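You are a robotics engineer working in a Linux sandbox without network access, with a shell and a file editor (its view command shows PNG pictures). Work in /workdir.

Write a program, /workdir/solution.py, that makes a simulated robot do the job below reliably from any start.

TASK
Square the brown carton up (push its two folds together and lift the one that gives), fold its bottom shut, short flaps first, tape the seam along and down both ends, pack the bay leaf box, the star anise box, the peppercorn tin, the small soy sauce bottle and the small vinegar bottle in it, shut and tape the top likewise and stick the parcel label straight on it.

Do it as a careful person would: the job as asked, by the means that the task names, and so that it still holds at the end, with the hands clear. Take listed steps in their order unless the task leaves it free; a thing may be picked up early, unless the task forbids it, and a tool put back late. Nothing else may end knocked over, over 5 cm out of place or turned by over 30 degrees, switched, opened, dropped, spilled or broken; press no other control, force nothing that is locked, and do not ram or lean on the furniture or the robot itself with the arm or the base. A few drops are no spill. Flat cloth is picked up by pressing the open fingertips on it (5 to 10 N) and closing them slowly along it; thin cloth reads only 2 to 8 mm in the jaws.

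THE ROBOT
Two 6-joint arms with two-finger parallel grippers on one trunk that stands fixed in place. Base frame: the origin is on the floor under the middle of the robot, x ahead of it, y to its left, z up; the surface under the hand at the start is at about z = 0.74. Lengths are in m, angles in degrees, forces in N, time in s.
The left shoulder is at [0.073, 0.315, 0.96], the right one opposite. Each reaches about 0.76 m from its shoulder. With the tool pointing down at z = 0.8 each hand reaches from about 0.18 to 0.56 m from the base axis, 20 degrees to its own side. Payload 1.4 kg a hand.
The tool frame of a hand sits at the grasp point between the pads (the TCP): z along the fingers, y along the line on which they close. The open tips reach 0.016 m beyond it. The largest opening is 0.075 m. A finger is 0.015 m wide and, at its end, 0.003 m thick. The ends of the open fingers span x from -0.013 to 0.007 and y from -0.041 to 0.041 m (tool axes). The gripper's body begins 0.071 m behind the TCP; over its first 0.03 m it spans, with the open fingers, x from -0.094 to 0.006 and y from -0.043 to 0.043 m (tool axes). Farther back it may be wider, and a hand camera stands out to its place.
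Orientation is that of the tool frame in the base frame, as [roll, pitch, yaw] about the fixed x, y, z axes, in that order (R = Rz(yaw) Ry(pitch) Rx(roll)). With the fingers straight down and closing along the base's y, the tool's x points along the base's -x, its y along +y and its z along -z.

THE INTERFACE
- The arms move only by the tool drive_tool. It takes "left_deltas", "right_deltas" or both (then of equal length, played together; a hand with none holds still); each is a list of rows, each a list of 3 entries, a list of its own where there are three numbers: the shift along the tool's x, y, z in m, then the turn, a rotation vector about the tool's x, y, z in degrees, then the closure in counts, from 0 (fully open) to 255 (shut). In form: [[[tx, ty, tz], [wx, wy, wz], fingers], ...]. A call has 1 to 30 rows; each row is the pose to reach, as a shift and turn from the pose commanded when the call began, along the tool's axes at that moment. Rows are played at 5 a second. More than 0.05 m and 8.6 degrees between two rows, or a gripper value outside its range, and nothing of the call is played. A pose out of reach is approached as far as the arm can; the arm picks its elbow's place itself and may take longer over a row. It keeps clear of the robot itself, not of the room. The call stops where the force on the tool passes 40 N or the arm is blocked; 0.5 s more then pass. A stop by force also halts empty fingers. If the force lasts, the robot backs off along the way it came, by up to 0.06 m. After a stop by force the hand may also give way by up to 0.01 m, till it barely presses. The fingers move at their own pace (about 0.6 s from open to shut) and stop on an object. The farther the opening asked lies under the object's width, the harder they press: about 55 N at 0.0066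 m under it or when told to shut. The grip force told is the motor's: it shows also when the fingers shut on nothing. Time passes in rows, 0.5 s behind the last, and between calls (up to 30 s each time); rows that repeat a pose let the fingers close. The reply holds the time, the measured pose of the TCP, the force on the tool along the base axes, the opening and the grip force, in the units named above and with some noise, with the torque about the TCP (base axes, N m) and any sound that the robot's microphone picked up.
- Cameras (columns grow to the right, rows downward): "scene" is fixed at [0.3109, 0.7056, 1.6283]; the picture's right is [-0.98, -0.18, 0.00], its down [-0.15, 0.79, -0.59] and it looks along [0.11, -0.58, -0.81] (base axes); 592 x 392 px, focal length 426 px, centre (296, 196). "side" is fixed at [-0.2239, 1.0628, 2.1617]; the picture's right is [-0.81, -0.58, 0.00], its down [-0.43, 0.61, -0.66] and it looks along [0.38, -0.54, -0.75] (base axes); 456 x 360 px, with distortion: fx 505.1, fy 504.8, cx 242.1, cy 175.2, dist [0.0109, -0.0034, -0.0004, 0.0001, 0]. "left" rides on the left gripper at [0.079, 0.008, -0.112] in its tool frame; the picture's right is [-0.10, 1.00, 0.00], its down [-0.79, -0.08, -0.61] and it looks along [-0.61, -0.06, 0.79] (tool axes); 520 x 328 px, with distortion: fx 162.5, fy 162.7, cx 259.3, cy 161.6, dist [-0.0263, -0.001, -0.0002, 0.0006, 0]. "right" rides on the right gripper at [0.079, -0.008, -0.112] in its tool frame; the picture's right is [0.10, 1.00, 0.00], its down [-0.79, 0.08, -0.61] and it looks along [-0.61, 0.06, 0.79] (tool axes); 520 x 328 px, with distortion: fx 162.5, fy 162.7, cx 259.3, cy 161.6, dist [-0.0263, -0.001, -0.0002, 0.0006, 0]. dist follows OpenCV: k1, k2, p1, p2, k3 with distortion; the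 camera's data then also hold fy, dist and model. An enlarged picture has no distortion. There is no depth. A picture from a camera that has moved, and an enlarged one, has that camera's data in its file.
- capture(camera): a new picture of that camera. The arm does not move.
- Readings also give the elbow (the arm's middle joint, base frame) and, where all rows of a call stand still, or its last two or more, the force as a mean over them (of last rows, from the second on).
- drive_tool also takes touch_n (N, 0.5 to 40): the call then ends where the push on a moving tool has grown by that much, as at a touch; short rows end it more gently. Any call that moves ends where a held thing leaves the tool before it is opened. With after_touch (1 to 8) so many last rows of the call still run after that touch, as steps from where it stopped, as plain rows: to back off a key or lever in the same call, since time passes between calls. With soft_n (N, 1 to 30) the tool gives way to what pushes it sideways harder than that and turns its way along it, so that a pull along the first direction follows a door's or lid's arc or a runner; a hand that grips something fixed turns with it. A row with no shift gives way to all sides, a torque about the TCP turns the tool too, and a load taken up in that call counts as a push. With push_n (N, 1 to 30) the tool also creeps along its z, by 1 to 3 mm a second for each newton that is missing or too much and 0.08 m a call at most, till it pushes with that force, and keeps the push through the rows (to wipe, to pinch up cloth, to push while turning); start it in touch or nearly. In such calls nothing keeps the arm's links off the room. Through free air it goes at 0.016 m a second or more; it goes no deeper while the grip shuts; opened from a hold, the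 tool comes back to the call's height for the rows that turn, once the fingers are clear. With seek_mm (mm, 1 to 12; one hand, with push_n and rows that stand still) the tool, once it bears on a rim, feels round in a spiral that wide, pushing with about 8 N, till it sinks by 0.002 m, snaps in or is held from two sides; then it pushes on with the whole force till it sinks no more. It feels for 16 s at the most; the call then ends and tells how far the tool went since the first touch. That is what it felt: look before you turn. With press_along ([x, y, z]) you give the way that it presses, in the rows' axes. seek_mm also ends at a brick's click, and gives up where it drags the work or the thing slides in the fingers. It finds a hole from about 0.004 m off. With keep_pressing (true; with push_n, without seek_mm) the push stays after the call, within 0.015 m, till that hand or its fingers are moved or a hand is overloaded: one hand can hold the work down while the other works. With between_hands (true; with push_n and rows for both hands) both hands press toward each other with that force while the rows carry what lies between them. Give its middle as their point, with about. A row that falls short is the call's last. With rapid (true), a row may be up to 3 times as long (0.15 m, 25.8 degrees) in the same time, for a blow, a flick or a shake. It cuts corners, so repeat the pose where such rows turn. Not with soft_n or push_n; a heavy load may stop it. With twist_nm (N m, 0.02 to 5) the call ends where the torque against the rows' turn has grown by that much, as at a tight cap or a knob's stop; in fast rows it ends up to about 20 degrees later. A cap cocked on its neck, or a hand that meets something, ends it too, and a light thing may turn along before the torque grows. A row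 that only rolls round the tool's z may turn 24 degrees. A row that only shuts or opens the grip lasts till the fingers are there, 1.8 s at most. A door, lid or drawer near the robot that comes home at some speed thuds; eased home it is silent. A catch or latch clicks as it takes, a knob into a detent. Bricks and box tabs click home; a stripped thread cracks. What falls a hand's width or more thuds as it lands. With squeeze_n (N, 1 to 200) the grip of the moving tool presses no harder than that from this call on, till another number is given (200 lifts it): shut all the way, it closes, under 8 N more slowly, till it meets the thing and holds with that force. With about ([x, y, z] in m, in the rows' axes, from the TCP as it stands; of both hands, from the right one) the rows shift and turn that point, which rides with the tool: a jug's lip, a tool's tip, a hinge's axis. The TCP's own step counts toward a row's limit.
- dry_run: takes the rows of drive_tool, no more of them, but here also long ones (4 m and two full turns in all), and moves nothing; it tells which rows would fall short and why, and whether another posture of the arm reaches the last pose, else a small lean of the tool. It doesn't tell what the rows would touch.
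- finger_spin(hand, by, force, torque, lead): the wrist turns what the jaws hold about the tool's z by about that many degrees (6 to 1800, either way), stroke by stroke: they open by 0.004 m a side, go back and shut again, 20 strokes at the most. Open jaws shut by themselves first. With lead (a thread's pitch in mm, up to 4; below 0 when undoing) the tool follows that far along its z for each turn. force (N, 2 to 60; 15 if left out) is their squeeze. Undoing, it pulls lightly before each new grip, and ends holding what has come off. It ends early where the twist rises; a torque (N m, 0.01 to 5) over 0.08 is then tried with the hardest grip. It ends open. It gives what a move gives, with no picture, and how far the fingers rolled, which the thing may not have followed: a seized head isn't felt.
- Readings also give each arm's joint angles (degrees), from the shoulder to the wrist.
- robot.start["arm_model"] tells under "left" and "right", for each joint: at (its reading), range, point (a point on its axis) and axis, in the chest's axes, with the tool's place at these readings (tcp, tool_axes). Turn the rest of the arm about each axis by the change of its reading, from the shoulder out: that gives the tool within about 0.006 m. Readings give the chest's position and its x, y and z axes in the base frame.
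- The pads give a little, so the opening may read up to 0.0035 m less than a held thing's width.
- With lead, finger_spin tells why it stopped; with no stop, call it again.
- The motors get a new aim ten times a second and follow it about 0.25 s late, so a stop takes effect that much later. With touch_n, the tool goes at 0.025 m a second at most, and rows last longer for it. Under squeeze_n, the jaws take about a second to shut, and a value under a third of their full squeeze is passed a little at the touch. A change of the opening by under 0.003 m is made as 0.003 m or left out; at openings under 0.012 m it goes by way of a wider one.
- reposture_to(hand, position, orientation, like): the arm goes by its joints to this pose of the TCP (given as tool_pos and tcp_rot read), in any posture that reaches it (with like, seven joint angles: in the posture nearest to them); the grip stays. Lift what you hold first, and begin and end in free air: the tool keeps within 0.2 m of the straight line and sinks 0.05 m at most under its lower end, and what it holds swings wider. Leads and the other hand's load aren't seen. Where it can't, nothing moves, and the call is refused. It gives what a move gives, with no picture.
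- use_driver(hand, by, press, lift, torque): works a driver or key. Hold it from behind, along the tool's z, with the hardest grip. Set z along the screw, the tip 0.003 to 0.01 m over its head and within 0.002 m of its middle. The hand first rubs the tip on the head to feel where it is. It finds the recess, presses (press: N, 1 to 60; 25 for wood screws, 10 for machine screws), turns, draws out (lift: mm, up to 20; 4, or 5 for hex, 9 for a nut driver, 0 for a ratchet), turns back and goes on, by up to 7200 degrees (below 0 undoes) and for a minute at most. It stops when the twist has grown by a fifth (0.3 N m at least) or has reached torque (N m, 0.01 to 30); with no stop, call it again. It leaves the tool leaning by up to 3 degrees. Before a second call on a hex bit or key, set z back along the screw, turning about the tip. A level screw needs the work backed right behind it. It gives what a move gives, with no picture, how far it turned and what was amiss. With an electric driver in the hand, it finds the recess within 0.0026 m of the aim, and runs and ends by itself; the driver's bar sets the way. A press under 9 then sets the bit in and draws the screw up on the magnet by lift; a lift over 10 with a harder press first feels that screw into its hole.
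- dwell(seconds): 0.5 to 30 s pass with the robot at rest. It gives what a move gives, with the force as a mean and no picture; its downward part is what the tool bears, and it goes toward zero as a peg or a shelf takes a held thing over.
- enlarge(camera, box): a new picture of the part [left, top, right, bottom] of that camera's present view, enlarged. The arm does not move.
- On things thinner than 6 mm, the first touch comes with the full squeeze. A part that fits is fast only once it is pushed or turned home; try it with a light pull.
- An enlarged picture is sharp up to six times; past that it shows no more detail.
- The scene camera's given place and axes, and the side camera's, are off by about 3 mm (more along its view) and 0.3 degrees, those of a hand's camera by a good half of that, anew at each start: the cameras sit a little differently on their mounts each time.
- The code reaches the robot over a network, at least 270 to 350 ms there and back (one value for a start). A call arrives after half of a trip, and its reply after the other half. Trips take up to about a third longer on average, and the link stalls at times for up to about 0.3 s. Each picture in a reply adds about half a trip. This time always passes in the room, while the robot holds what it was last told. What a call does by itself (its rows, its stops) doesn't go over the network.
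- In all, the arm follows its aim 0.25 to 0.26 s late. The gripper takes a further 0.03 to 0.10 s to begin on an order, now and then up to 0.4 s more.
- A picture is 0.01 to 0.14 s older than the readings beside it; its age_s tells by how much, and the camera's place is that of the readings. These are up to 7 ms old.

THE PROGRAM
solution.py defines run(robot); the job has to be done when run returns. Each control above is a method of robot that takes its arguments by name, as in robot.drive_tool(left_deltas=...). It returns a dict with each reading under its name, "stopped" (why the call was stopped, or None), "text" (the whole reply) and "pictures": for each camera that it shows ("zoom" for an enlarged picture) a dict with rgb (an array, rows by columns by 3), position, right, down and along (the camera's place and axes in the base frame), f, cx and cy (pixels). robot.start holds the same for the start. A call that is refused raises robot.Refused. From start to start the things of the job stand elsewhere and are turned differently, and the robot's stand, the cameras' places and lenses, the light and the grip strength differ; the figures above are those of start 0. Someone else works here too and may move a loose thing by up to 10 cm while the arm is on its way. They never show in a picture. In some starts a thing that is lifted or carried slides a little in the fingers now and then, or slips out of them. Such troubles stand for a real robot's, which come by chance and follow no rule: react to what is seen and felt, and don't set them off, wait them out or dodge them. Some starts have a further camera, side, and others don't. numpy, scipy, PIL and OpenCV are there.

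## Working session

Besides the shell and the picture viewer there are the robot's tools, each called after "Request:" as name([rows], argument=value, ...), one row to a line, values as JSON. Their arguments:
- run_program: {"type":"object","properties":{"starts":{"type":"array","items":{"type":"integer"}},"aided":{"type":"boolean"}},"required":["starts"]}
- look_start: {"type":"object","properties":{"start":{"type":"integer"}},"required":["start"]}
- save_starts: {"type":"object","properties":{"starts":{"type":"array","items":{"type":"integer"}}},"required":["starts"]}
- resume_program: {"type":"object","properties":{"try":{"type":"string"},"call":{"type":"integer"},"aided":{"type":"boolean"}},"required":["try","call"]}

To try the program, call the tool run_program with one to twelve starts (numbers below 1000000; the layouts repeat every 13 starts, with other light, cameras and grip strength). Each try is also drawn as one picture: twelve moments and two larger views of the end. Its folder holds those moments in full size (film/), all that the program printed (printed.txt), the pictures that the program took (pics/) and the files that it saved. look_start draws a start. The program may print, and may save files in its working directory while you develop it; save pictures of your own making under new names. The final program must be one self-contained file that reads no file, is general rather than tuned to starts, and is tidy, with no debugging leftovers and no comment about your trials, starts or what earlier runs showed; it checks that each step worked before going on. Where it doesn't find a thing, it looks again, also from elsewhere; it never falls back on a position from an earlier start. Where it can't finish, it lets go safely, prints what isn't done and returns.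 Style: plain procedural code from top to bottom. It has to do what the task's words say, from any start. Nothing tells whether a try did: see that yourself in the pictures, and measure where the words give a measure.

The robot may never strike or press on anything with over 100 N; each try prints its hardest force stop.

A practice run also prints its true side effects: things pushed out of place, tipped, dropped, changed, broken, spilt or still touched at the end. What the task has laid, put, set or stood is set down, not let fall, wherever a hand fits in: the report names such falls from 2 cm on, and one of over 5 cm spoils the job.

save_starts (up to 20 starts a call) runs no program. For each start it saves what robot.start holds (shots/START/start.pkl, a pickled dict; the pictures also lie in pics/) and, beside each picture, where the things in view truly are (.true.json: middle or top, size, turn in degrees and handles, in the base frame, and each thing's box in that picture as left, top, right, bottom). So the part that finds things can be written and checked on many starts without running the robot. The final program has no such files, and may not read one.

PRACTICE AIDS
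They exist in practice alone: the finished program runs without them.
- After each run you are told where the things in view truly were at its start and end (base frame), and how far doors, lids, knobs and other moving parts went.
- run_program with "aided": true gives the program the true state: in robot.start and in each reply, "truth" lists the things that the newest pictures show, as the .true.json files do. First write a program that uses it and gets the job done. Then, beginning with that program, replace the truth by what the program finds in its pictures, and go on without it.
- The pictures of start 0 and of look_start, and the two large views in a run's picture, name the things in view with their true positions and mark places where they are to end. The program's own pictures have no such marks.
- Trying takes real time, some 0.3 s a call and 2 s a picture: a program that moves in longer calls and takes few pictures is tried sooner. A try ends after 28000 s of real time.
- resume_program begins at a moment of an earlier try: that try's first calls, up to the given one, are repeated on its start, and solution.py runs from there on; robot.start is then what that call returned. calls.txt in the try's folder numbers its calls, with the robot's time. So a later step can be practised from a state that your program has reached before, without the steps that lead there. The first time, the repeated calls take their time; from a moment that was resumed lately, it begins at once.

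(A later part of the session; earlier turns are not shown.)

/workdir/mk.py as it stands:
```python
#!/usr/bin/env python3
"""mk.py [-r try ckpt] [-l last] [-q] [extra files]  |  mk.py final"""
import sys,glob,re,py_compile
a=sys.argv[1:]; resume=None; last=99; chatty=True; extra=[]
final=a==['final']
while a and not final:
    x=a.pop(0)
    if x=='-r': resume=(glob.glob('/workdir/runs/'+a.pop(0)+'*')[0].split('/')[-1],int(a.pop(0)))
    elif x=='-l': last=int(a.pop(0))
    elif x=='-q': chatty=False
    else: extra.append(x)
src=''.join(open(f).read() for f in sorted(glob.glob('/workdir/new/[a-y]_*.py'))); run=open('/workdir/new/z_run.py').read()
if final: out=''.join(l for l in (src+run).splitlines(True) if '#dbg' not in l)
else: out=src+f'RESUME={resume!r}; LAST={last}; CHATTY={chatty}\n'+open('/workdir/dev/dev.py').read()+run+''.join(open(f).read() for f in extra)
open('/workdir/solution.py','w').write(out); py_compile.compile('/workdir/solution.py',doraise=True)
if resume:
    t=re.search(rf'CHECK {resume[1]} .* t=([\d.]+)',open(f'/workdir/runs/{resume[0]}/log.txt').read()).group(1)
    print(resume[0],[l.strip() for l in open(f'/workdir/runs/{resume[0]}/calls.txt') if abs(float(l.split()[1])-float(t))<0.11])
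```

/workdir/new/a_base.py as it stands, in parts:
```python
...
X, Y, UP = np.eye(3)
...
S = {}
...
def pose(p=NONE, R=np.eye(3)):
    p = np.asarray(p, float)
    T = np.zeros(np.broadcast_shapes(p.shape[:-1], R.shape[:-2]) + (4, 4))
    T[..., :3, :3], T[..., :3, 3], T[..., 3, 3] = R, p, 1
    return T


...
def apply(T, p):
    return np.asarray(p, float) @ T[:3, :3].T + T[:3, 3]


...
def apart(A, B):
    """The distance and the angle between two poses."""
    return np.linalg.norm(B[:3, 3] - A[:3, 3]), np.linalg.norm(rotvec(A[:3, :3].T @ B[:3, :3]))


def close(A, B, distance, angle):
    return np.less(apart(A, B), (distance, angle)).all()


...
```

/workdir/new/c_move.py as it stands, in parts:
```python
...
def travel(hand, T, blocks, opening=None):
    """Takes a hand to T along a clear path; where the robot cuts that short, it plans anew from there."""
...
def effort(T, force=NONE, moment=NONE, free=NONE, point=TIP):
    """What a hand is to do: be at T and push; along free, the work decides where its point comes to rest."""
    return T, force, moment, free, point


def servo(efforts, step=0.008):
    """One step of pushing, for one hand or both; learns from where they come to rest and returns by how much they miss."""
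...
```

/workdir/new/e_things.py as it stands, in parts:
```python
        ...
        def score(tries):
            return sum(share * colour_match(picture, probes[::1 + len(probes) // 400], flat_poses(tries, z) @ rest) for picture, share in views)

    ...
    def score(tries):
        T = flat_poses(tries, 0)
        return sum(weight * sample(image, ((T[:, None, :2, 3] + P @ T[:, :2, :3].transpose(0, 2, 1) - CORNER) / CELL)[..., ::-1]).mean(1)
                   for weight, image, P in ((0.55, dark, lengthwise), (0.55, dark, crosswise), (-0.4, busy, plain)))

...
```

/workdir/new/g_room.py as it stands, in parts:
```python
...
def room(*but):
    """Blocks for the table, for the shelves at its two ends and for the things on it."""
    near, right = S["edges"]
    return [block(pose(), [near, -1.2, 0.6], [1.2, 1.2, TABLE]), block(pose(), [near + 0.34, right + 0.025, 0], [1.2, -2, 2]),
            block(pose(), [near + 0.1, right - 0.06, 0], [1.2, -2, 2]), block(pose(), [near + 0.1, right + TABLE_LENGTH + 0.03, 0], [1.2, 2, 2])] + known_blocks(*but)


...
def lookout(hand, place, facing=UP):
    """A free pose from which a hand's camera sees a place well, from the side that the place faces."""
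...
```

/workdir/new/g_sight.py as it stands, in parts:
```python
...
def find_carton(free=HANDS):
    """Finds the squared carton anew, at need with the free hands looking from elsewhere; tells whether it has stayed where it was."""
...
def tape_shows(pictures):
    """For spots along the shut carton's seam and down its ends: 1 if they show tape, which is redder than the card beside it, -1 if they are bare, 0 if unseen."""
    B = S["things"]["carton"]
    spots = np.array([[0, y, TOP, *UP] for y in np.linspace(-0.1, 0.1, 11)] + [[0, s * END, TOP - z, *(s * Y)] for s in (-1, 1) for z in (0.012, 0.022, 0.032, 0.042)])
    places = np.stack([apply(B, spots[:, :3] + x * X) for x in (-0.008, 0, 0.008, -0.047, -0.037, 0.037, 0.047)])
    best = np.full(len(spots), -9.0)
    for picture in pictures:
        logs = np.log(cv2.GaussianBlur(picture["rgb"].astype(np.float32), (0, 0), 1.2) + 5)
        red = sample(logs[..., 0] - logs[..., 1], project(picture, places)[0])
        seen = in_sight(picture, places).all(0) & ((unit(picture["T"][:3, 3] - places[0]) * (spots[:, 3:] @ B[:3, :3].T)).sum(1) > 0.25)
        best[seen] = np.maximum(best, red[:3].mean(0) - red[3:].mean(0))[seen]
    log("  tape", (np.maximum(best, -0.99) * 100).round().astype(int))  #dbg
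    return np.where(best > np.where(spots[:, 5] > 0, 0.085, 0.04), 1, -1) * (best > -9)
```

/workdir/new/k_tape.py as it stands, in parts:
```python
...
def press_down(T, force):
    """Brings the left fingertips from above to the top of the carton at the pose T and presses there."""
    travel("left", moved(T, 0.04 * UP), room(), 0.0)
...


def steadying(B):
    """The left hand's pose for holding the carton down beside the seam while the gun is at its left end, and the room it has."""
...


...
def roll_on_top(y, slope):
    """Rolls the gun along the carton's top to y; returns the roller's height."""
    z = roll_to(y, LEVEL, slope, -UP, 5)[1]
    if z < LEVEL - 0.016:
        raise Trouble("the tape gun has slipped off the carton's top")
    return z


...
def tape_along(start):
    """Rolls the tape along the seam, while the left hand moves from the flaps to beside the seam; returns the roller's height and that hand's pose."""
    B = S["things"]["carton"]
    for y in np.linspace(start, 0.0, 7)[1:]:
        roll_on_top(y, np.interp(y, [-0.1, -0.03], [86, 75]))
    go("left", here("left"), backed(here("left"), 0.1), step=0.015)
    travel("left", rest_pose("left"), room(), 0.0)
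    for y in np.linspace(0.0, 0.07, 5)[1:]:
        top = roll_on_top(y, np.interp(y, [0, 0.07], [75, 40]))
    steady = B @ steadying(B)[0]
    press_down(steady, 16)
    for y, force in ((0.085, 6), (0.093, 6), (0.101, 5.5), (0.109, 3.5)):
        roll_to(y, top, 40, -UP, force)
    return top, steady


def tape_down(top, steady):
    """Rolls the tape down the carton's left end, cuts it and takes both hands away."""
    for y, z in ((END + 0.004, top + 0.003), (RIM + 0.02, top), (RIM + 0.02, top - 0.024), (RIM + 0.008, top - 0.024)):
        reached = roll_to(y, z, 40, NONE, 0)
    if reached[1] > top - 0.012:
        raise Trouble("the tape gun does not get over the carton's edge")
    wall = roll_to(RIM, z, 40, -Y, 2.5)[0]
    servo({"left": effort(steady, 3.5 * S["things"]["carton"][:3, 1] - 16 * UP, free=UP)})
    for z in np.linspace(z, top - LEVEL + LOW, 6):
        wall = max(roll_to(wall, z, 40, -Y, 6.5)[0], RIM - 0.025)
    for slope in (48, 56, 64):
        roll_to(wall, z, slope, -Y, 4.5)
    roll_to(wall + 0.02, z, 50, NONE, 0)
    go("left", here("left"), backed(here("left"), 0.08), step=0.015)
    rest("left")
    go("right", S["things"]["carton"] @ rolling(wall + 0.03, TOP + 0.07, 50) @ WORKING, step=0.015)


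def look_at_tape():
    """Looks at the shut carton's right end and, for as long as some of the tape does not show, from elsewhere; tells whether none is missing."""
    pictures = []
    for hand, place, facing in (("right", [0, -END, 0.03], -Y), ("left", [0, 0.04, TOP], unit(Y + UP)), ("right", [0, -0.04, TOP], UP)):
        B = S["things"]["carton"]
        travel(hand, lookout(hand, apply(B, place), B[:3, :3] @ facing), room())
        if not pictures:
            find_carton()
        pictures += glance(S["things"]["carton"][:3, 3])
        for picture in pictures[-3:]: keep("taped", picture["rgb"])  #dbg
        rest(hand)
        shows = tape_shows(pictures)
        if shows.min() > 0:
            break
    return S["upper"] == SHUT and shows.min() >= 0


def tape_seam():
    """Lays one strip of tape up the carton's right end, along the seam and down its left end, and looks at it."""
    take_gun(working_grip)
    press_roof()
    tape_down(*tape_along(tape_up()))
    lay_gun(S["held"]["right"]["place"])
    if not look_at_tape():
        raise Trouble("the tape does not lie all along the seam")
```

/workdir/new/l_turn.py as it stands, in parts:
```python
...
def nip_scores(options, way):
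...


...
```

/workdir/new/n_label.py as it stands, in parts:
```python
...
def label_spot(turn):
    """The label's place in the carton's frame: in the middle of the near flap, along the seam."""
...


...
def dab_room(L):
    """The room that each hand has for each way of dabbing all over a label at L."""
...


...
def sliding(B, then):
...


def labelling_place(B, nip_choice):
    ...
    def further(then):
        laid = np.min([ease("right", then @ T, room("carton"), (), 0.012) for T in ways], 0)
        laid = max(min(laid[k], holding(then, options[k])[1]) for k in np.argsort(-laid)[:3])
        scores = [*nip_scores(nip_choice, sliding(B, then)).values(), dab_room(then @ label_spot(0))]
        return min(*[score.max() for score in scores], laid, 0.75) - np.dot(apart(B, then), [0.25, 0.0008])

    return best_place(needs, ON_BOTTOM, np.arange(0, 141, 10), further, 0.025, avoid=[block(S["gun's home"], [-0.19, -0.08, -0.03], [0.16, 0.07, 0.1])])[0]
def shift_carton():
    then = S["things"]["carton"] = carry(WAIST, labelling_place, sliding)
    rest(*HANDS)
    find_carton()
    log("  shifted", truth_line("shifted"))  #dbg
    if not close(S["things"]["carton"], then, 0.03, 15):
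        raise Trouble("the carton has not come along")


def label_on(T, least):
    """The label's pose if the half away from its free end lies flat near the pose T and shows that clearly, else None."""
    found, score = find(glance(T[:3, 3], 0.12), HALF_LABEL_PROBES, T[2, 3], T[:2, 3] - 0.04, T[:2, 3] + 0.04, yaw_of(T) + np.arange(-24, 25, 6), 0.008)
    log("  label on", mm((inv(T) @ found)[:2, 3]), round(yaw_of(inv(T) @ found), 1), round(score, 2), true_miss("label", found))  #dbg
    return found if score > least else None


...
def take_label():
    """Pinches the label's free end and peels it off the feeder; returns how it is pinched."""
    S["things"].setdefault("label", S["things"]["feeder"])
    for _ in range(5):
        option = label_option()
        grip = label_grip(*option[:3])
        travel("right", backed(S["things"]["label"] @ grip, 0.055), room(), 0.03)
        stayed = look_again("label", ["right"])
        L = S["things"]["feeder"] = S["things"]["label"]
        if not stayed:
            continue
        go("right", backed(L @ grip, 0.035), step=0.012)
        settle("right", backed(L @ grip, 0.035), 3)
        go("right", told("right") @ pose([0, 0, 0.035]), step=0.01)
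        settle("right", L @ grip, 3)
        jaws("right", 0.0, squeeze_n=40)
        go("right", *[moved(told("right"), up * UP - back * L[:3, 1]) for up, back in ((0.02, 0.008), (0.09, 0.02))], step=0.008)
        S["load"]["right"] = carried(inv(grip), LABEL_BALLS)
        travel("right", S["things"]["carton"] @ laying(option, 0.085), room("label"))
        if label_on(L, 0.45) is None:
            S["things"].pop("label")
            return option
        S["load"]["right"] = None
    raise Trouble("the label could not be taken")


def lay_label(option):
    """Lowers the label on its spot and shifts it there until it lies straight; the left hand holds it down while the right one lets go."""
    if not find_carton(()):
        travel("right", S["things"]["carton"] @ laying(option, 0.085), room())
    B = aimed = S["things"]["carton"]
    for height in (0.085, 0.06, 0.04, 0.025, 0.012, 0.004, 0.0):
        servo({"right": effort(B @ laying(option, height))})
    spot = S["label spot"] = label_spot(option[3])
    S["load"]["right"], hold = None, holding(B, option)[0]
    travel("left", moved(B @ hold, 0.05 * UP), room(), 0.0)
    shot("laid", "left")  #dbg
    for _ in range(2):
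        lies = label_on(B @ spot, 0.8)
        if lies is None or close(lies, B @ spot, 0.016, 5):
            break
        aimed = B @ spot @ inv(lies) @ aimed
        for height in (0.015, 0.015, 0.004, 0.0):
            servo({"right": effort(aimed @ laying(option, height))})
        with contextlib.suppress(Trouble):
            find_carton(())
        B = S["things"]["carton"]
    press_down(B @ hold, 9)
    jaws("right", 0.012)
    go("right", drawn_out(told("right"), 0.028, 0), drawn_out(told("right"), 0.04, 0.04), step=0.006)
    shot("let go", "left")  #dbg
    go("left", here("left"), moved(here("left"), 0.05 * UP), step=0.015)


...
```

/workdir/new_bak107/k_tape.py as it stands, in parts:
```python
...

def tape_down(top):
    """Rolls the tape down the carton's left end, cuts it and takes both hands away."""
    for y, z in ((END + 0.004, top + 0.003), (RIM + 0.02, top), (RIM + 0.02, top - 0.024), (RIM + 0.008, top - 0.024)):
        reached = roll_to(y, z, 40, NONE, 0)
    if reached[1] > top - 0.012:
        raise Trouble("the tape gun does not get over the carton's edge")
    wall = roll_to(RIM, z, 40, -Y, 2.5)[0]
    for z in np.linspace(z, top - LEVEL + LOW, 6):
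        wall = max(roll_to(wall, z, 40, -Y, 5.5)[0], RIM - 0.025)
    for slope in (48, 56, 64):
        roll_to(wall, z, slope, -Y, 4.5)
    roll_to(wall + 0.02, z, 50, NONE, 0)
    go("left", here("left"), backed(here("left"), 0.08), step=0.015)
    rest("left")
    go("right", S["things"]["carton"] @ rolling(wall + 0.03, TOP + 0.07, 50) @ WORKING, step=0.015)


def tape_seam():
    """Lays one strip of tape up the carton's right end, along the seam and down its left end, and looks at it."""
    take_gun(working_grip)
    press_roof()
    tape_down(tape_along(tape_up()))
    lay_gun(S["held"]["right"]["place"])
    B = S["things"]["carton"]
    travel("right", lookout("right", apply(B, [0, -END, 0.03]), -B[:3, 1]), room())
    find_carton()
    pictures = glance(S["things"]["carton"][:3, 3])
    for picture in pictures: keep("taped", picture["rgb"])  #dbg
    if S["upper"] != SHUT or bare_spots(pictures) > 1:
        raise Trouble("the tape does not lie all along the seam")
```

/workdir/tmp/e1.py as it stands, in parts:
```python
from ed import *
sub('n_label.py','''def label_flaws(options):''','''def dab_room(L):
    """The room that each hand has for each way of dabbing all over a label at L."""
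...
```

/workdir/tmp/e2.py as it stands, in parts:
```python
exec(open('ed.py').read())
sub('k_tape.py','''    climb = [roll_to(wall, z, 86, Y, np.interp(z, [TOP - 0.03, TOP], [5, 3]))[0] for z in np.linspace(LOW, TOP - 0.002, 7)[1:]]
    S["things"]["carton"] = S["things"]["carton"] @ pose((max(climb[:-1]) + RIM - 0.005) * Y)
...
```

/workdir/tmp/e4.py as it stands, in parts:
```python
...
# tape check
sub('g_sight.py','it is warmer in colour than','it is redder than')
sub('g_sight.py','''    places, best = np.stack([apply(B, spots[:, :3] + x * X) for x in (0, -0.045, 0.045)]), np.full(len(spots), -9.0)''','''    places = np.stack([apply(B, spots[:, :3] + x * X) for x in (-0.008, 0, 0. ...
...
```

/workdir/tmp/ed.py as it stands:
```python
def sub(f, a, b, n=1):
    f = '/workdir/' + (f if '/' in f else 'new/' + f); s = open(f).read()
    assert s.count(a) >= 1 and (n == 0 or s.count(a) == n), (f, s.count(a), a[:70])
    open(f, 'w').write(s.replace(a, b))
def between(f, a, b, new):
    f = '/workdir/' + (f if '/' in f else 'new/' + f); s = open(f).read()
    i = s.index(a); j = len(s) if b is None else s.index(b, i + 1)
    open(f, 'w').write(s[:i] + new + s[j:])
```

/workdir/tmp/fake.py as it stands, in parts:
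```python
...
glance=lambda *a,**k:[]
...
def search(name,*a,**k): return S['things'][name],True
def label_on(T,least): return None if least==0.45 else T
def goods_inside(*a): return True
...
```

```bash
cd /workdir && cp -r new new_bak108 && cat > tmp/e30.py <<'E'
from ed import *
sub('k_tape.py','''returns the roller's height and that hand's pose."""''','''returns the roller's height."""''')
sub('k_tape.py','''    steady = B @ steadying(B)[0]
    press_down(steady, 16)
''','''    press_down(B @ steadying(B)[0], 19)
''')
sub('k_tape.py','    return top, steady\n','    return top\n')
sub('k_tape.py','def tape_down(top, steady):','def tape_down(top):')
sub('k_tape.py','''    servo({"left": effort(steady, 3.5 * S["things"]["carton"][:3, 1] - 16 * UP, free=UP)})\n''','')
sub('k_tape.py','-Y, 6.5)','-Y, 5.8)')
sub('k_tape.py','tape_down(*tape_along','tape_down(tape_along')
sub('k_tape.py','''    pictures = []
    for hand, place, facing in''','''    find_carton()
    pictures, B = [], S["things"]["carton"]
    for hand, place, facing in''')
sub('k_tape.py','''        B = S["things"]["carton"]
        travel(hand, lookout(hand, apply(B, place), B[:3, :3] @ facing), room())
        if not pictures:
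            find_carton()
        pictures += glance(S["things"]["carton"][:3, 3])
''','''        travel(hand, lookout(hand, apply(B, place), B[:3, :3] @ facing), room())
        pictures += glance(B[:3, 3])
''')
sub('g_sight.py','0.085, 0.04), 1, -1)','0.085, 0.025), 1, -1)')
sub('n_label.py','return found if score > least else None','return found if score > least and close(found, T, 0.045, 30) else None')
sub('n_label.py','label_on(L, 0.45)','label_on(L, 0.6)')
sub('n_label.py','''        scores = [*nip_scores(nip_choice, sliding(B, then)).values(), dab_room(then @ label_spot(0))]
        return min(*[score.max() for score in scores], laid, 0.75) - np.dot(apart(B, then), [0.25, 0.0008])
''','''        tighter = [score.max() for hand, score in nip_scores(nip_choice, sliding(B, then)).items() if score.max() < nip_choice[hand][2].max() - 0.03]
        return min(*tighter, dab_room(then @ label_spot(0)).max(), laid, 0.75) - np.dot(apart(B, then), [0.25, 0.0008])
''')
E
cd tmp && python3 e30.py && sed -i 's/least==0.45/least==0.6/; s/least == 0.45/least == 0.6/' fake.py && grep -n "least" fake.py; cd .. ; grep -n "def best_place" -A32 new/*.py | cut -d- -f3- | cut -c1-230
```

```text
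20:def label_on(T,least): return None if least==0.6 else T
new/j_flaps.py:45:def best_place(needs, height, yaws, further=None, step=0.0125, **limits):
    """The best of the good places and the room it leaves; the best few are also judged by the function further."""
    B, score, mean = good_places(needs, height, yaws, step, **limits)
    if further:
        numbers = np.column_stack([B[:, :2, 3], [6 * yaw_of(T) for T in B], np.arange(len(B))])
        few = [int(pick[3]) for pick in peaks(numbers, score + mean / 2, min(36, len(B)), 0.02)]
        B, score, mean = B[few], np.minimum(score[few], [further(T) for T in B[few]]), mean[few]
    k = (score + mean / 2).argmax()
    log("  place", B[k, :2, 3], round(yaw_of(B[k])), "score", score[k].round(2)) if sys._getframe(1).f_code.co_name != "end_place" else None  #dbg
    return B[k], score[k]


def folding_needs(slant):
    needs = [(hand, T, PAD_GAP, None) for hand in HANDS for T in (SHORT_GRIPS[hand], backed(SHORT_GRIPS[hand], 0.055), pad_pose(hand, 0), pad_pose(hand, 98))]
    needs += [("left", corner_grip(name, angle, slant), 0.004, None) for name in ("far", "near") for angle in (78, 0, 45)]
    return needs + [("left", pad_pose("left", 150), PAD_GAP, None), ("left", backed(corner_grip("near", 0, slant), 0.05), 0.04, None)]


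def folding_place(height):
    places = {slant: best_place(folding_needs(slant), height, np.arange(-10, 46, 5)) for slant in (80, 70)}
    S["slant"] = max(places, key=lambda slant: places[slant][1] + slant / 100)
    return places[S["slant"]][0]


def pinch(grips, squeeze):
    """Grips flaps of the standing carton, given for each hand as the tool's pose in the carton's frame."""
    for _ in range(5):
        for hand, grip in grips.items():
            T = backed(S["things"]["carton"] @ grip, 0.06)
            if len(grips) > 1 and hand == "left" and ease(hand, T[None], (), other_arm(hand), 0.045, spare=0.05)[0] < ease(hand, T[None], ())[0]:
                rest("right")
            travel(hand, T, room(), 0.045)
        if not find_carton(grips):
```

```bash
cd /workdir && OMP_NUM_THREADS=1 timeout 550 python3 tmp/fake.py 7 8 2>&1 | tail -30 | cut -c1-200; ./mk.py -q
```

```text
== layout 7 
 3 t=33 n=13 cpu=1 
     ! stand_up 0.29 right 0/6 q=[ 75. -19. 154. -4. 122. -43.] room=21 block15:6@[ -5 38 -62] block16:98@link0 ball20:271@[-76 38 -62]
 7 t=203 n=107 cpu=6 
     ! take_good 0.08 left 0/2 q=[ 9. 39. 107. 41. 130. 101.] room=17 block6:2@[ 3 26 14] block8:29@[-57 -34 -40] block7:75@[-28 -29 -8]
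== layout 8 
 4 t=163 n=71 cpu=10 place [0.478 -0.135] 45 score 0.44
 5 t=173 n=84 cpu=14 travel left room -0.08 4
     ! tape_down -0.23 left 6/7 q=[16. 63. 27. 87. 42. 92.] room=-3 block12:71@link13 ball2:107@link5 ball1:110@link5
     ! rest/travel 0.05 left 0/24 q=[17. 61. 31. 85. 43. 90.] room=1 block19:60@[-9 2 14] block18:61@[-9 2 14] block13:65@[-9 2 14]
 6 t=107 n=56 cpu=7 end place 0.39
 7 t=266 n=142 cpu=6 staging room 0.85 | staging [401 325] | staging room 0.84 | staging [401 325]
     ! take_good 0.07 left 3/4 q=[-12. 55. 75. 54. 130. 97.] room=21 block6:1@[ 3 -38 14] block8:22@[-57 -46 -40] block7:77@[-28 -41 -8]
 8 t=163 n=73 cpu=10 place [0.49 -0.11] 10 score 0.33 | place [0.478 -0.135] 45 score 0.44
 11 t=40 n=21 cpu=1 
     ! take_label -0.01 right 3/4 q=[-33. 28. 124. 37. 41. -11.] room=39 block4:-0@[-28 -20 -8] block7:17@[-16 -22 -20] block9:28@[ 85  0 -119]
```

```bash
cd /workdir && cat tmp/fake.py | cut -c1-240
```

```text
"""Kinematic run of the whole program: fake.py [-v] layouts..."""
import sys,traceback
exec(open('/workdir/tmp/nl.py').read())
exec(open('/workdir/new/z_run.py').read())
EDGES=pickle.load(open('/workdir/tmp/edges.pkl','rb'))
FROM,UPTO=next((map(int,a.split(':')) for a in sys.argv if ':' in a),(0,99)); os.makedirs('/workdir/tmp/fk',exist_ok=True); sys.stdout.reconfigure(line_buffering=True)
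V='-v' in sys.argv; LOG=[]; D={'recent':{}}
def failed(*a): return True
def log(*a):
    s=" ".join(" ".join(str(x) for x in a).split()).replace("[ ","[")
    if V or s.startswith(('  staging','folds','place','parking','stand-up','nip room','end grip','take','staging','label grip','dab','travel','carry','over','end place')): LOG.append(s)
truth_line=said=true_roller=true_miss=lambda *a,**k:''
record_gun=record=shot=keep=after_call=carton_seen=after_look=lambda *a,**k:None
pushing=lambda hand,T,*a:T
glance=lambda *a,**k:[]
tape_shows=lambda *a:np.zeros(3)
solve_flaws=lambda *a:1
def fit_carton(p,w,t,before,u,l): return before,0.0,0.3
def search(name,*a,**k): return S['things'][name],True
def label_on(T,least): return None if least==0.6 else T
def goods_inside(*a): return True
def break_fold(ground,height,force):
    together({"left":[beside_fold("left",0.116,0.002)],"right":[beside_fold("right",-0.255,0.011)]},0.008); return "open",here('left'),here('right')
_roll=roll_to
def roll_to(y,z,slope,way,force):
    rim=END+ROLLER_RADIUS
    if way[2]<0 and y>rim: y,z=rim,z-0.01
    if way[1]>0 and z>TOP+0.012: y+=0.015
    return _roll(y,z,slope,way,force)
class Fake:
    Refused=KeyError
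    def __init__(s,n):
        s.start=dict(pickle.load(open(f'/workdir/shots/{n}/start.pkl','rb')),pictures=0); s.r=dict(s.start,stopped=None,text='',time_s=0); s.calls=0; s.worst={}
        s.T={h:pose(s.r[h+'_tool_pos'],Rot.from_euler('xyz',s.r[h+'_tcp_rot'],degrees=True).as_matrix()) for h in HANDS}
    def reposture_to(s,**k): return dict(s.r)
    def dwell(s,seconds): s.r['time_s']+=seconds+0.35; s.calls+=1; return dict(s.r)
    def drive_tool(s,**k):
        st=[f.name for f in traceback.extract_stack()]; who=[x for x in st if x not in ('drive_tool','play','go','together','servo','settle','jaws','<lambda>','keep_heights','nip')]; who='/'.join(who[-2:] if who[-1] in('travel','pinch','let
        P={}
        for h in HANDS:
            rows=k.get(h+'_deltas')
            if not rows: continue
            P[h]=np.array([s.T[h]@pose(r[0],Rot.from_rotvec(r[1],degrees=True).as_matrix()) for r in rows]); s.T[h]=P[h][-1]; n=len(rows)
            s.r[h+'_tool_pos']=s.T[h][:3,3]; s.r[h+'_tcp_rot']=Rot.from_matrix(s.T[h][:3,:3]).as_euler('xyz',degrees=True)
            w=WIDE*(1-rows[-1][2]/255)
            if 'squeeze_n' in k and w==0:
                f=sys._getframe()
                while f.f_code.co_name not in('take_gun','take_good','pinch','stand_up','take_label'): f=f.f_back
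                w={'take_gun':0.0217,'take_label':0}.get(f.f_code.co_name,0.0028) if f.f_code.co_name!='take_good' else f.f_locals['wide']
            elif w==0 and 'travel' not in st[-3:] or w==0 and S['load'][h] is not None: w=s.r[h+'_grip_width']
            s.r[h+'_grip_width']=w
        if 'edges' in S:
            but=['carton']*('travel' not in st)+['gun']*('take_gun' in st or 'lay_gun' in st)+['label']*('take_label' in st)
            f=sys._getframe()
            while f:
                if f.f_code.co_name in('take_good','put_good'): but.append(f.f_locals['name'])
                f=f.f_back
            if 'put_good' in st and 'entry' not in st: but+=list(GOODS) if S['upper'] and np.linalg.norm(s.T['left'][:2,3]-S['things']['carton'][:2,3])<0.12 else []
            bl=room(*but)[1:]
            for h,T in P.items():
                w=s.r[h+'_grip_width']; o=OTHER[h]
                for i in range(0,len(T),2) if o in P else [None]:
                    TT=T if i is None else T[i:i+1]; balls=outline(o,s.T[o] if i is None else P[o][i])
                    e=ease(h,TT,bl,balls,w,None,0.02,0.0); j=e.argmin()
                    if e[j]<s.worst.get(who,(0.3,))[0]: s.worst[who]=(round(float(e[j]),2),h,f'{j if i is None else i}/{len(T)}',why(h,TT[j],bl,balls,w).replace('  ',' '))
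        s.r['time_s']+=0.2*n+0.85; s.calls+=1; return dict(s.r)
def fake_survey(n):
    TH=lay_things(n); TH['feeder']=TH['label']; S['things'].update(TH); S.update(edges=EDGES[n],upper=None,lower=None,survey=(0,0),whole={})
    t=LAY[n].get('goods tray'); g=[TH[k] for k in GOODS if k in TH]
    S['things']['tray']=placed(*t['centre'][:2],0.752,t['yaw']) if t else placed(*np.mean([x[:2,3] for x in g],0),0.752,yaw_of(g[0]))
    for h in HANDS: travel(h,rest_pose(h),[block(pose(),[0.2,-1,0.6],[1.2,1,0.85])])
if __name__=='__main__':
  for n in [int(a) for a in sys.argv[1:] if a.isdigit()]:
    S.clear(); R=Fake(n); begin(R); print('== layout',n,[k for k in GOODS if k not in LAY[n]] or '')
    for i,(what,step) in enumerate(STEPS):
        if i<FROM: continue
        if i==FROM>0: st,R=pickle.load(open(f'/workdir/tmp/fk/{n}_{i}.pkl','rb')); S.update(st,robot=R,adrift={})
        if i>UPTO: break
        pickle.dump(({k:v for k,v in S.items() if k!='robot'},R),open(f'/workdir/tmp/fk/{n}_{i}.pkl','wb'))
        LOG.clear(); R.worst={}; t0,c0,p0=R.r['time_s'],R.calls,time.process_time()
        try: fake_survey(n) if i==0 else step()
        except Exception as e: print('  CRASH',i,repr(e),traceback.format_exc().split('\n')[-8:-2]); break
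        finally:
            import re
            low=[l for l in LOG if V or l.startswith(('staging','travel')) or any(float(x)<0.45 for x in re.findall(r'(?:score |end place |room \[(?:np.float\d+\()?|\), np.float\d+\(|grip \w+ |stand-up.* |dab \w+ \d+ |label grip .*\] )(-?\d
            if low or R.worst or V: print(f' {i} t={R.r["time_s"]-t0:.0f} n={R.calls-c0} cpu={time.process_time()-p0:.0f}',' | '.join(low))
            for k,v in R.worst.items(): print('     !',k,*v)
```

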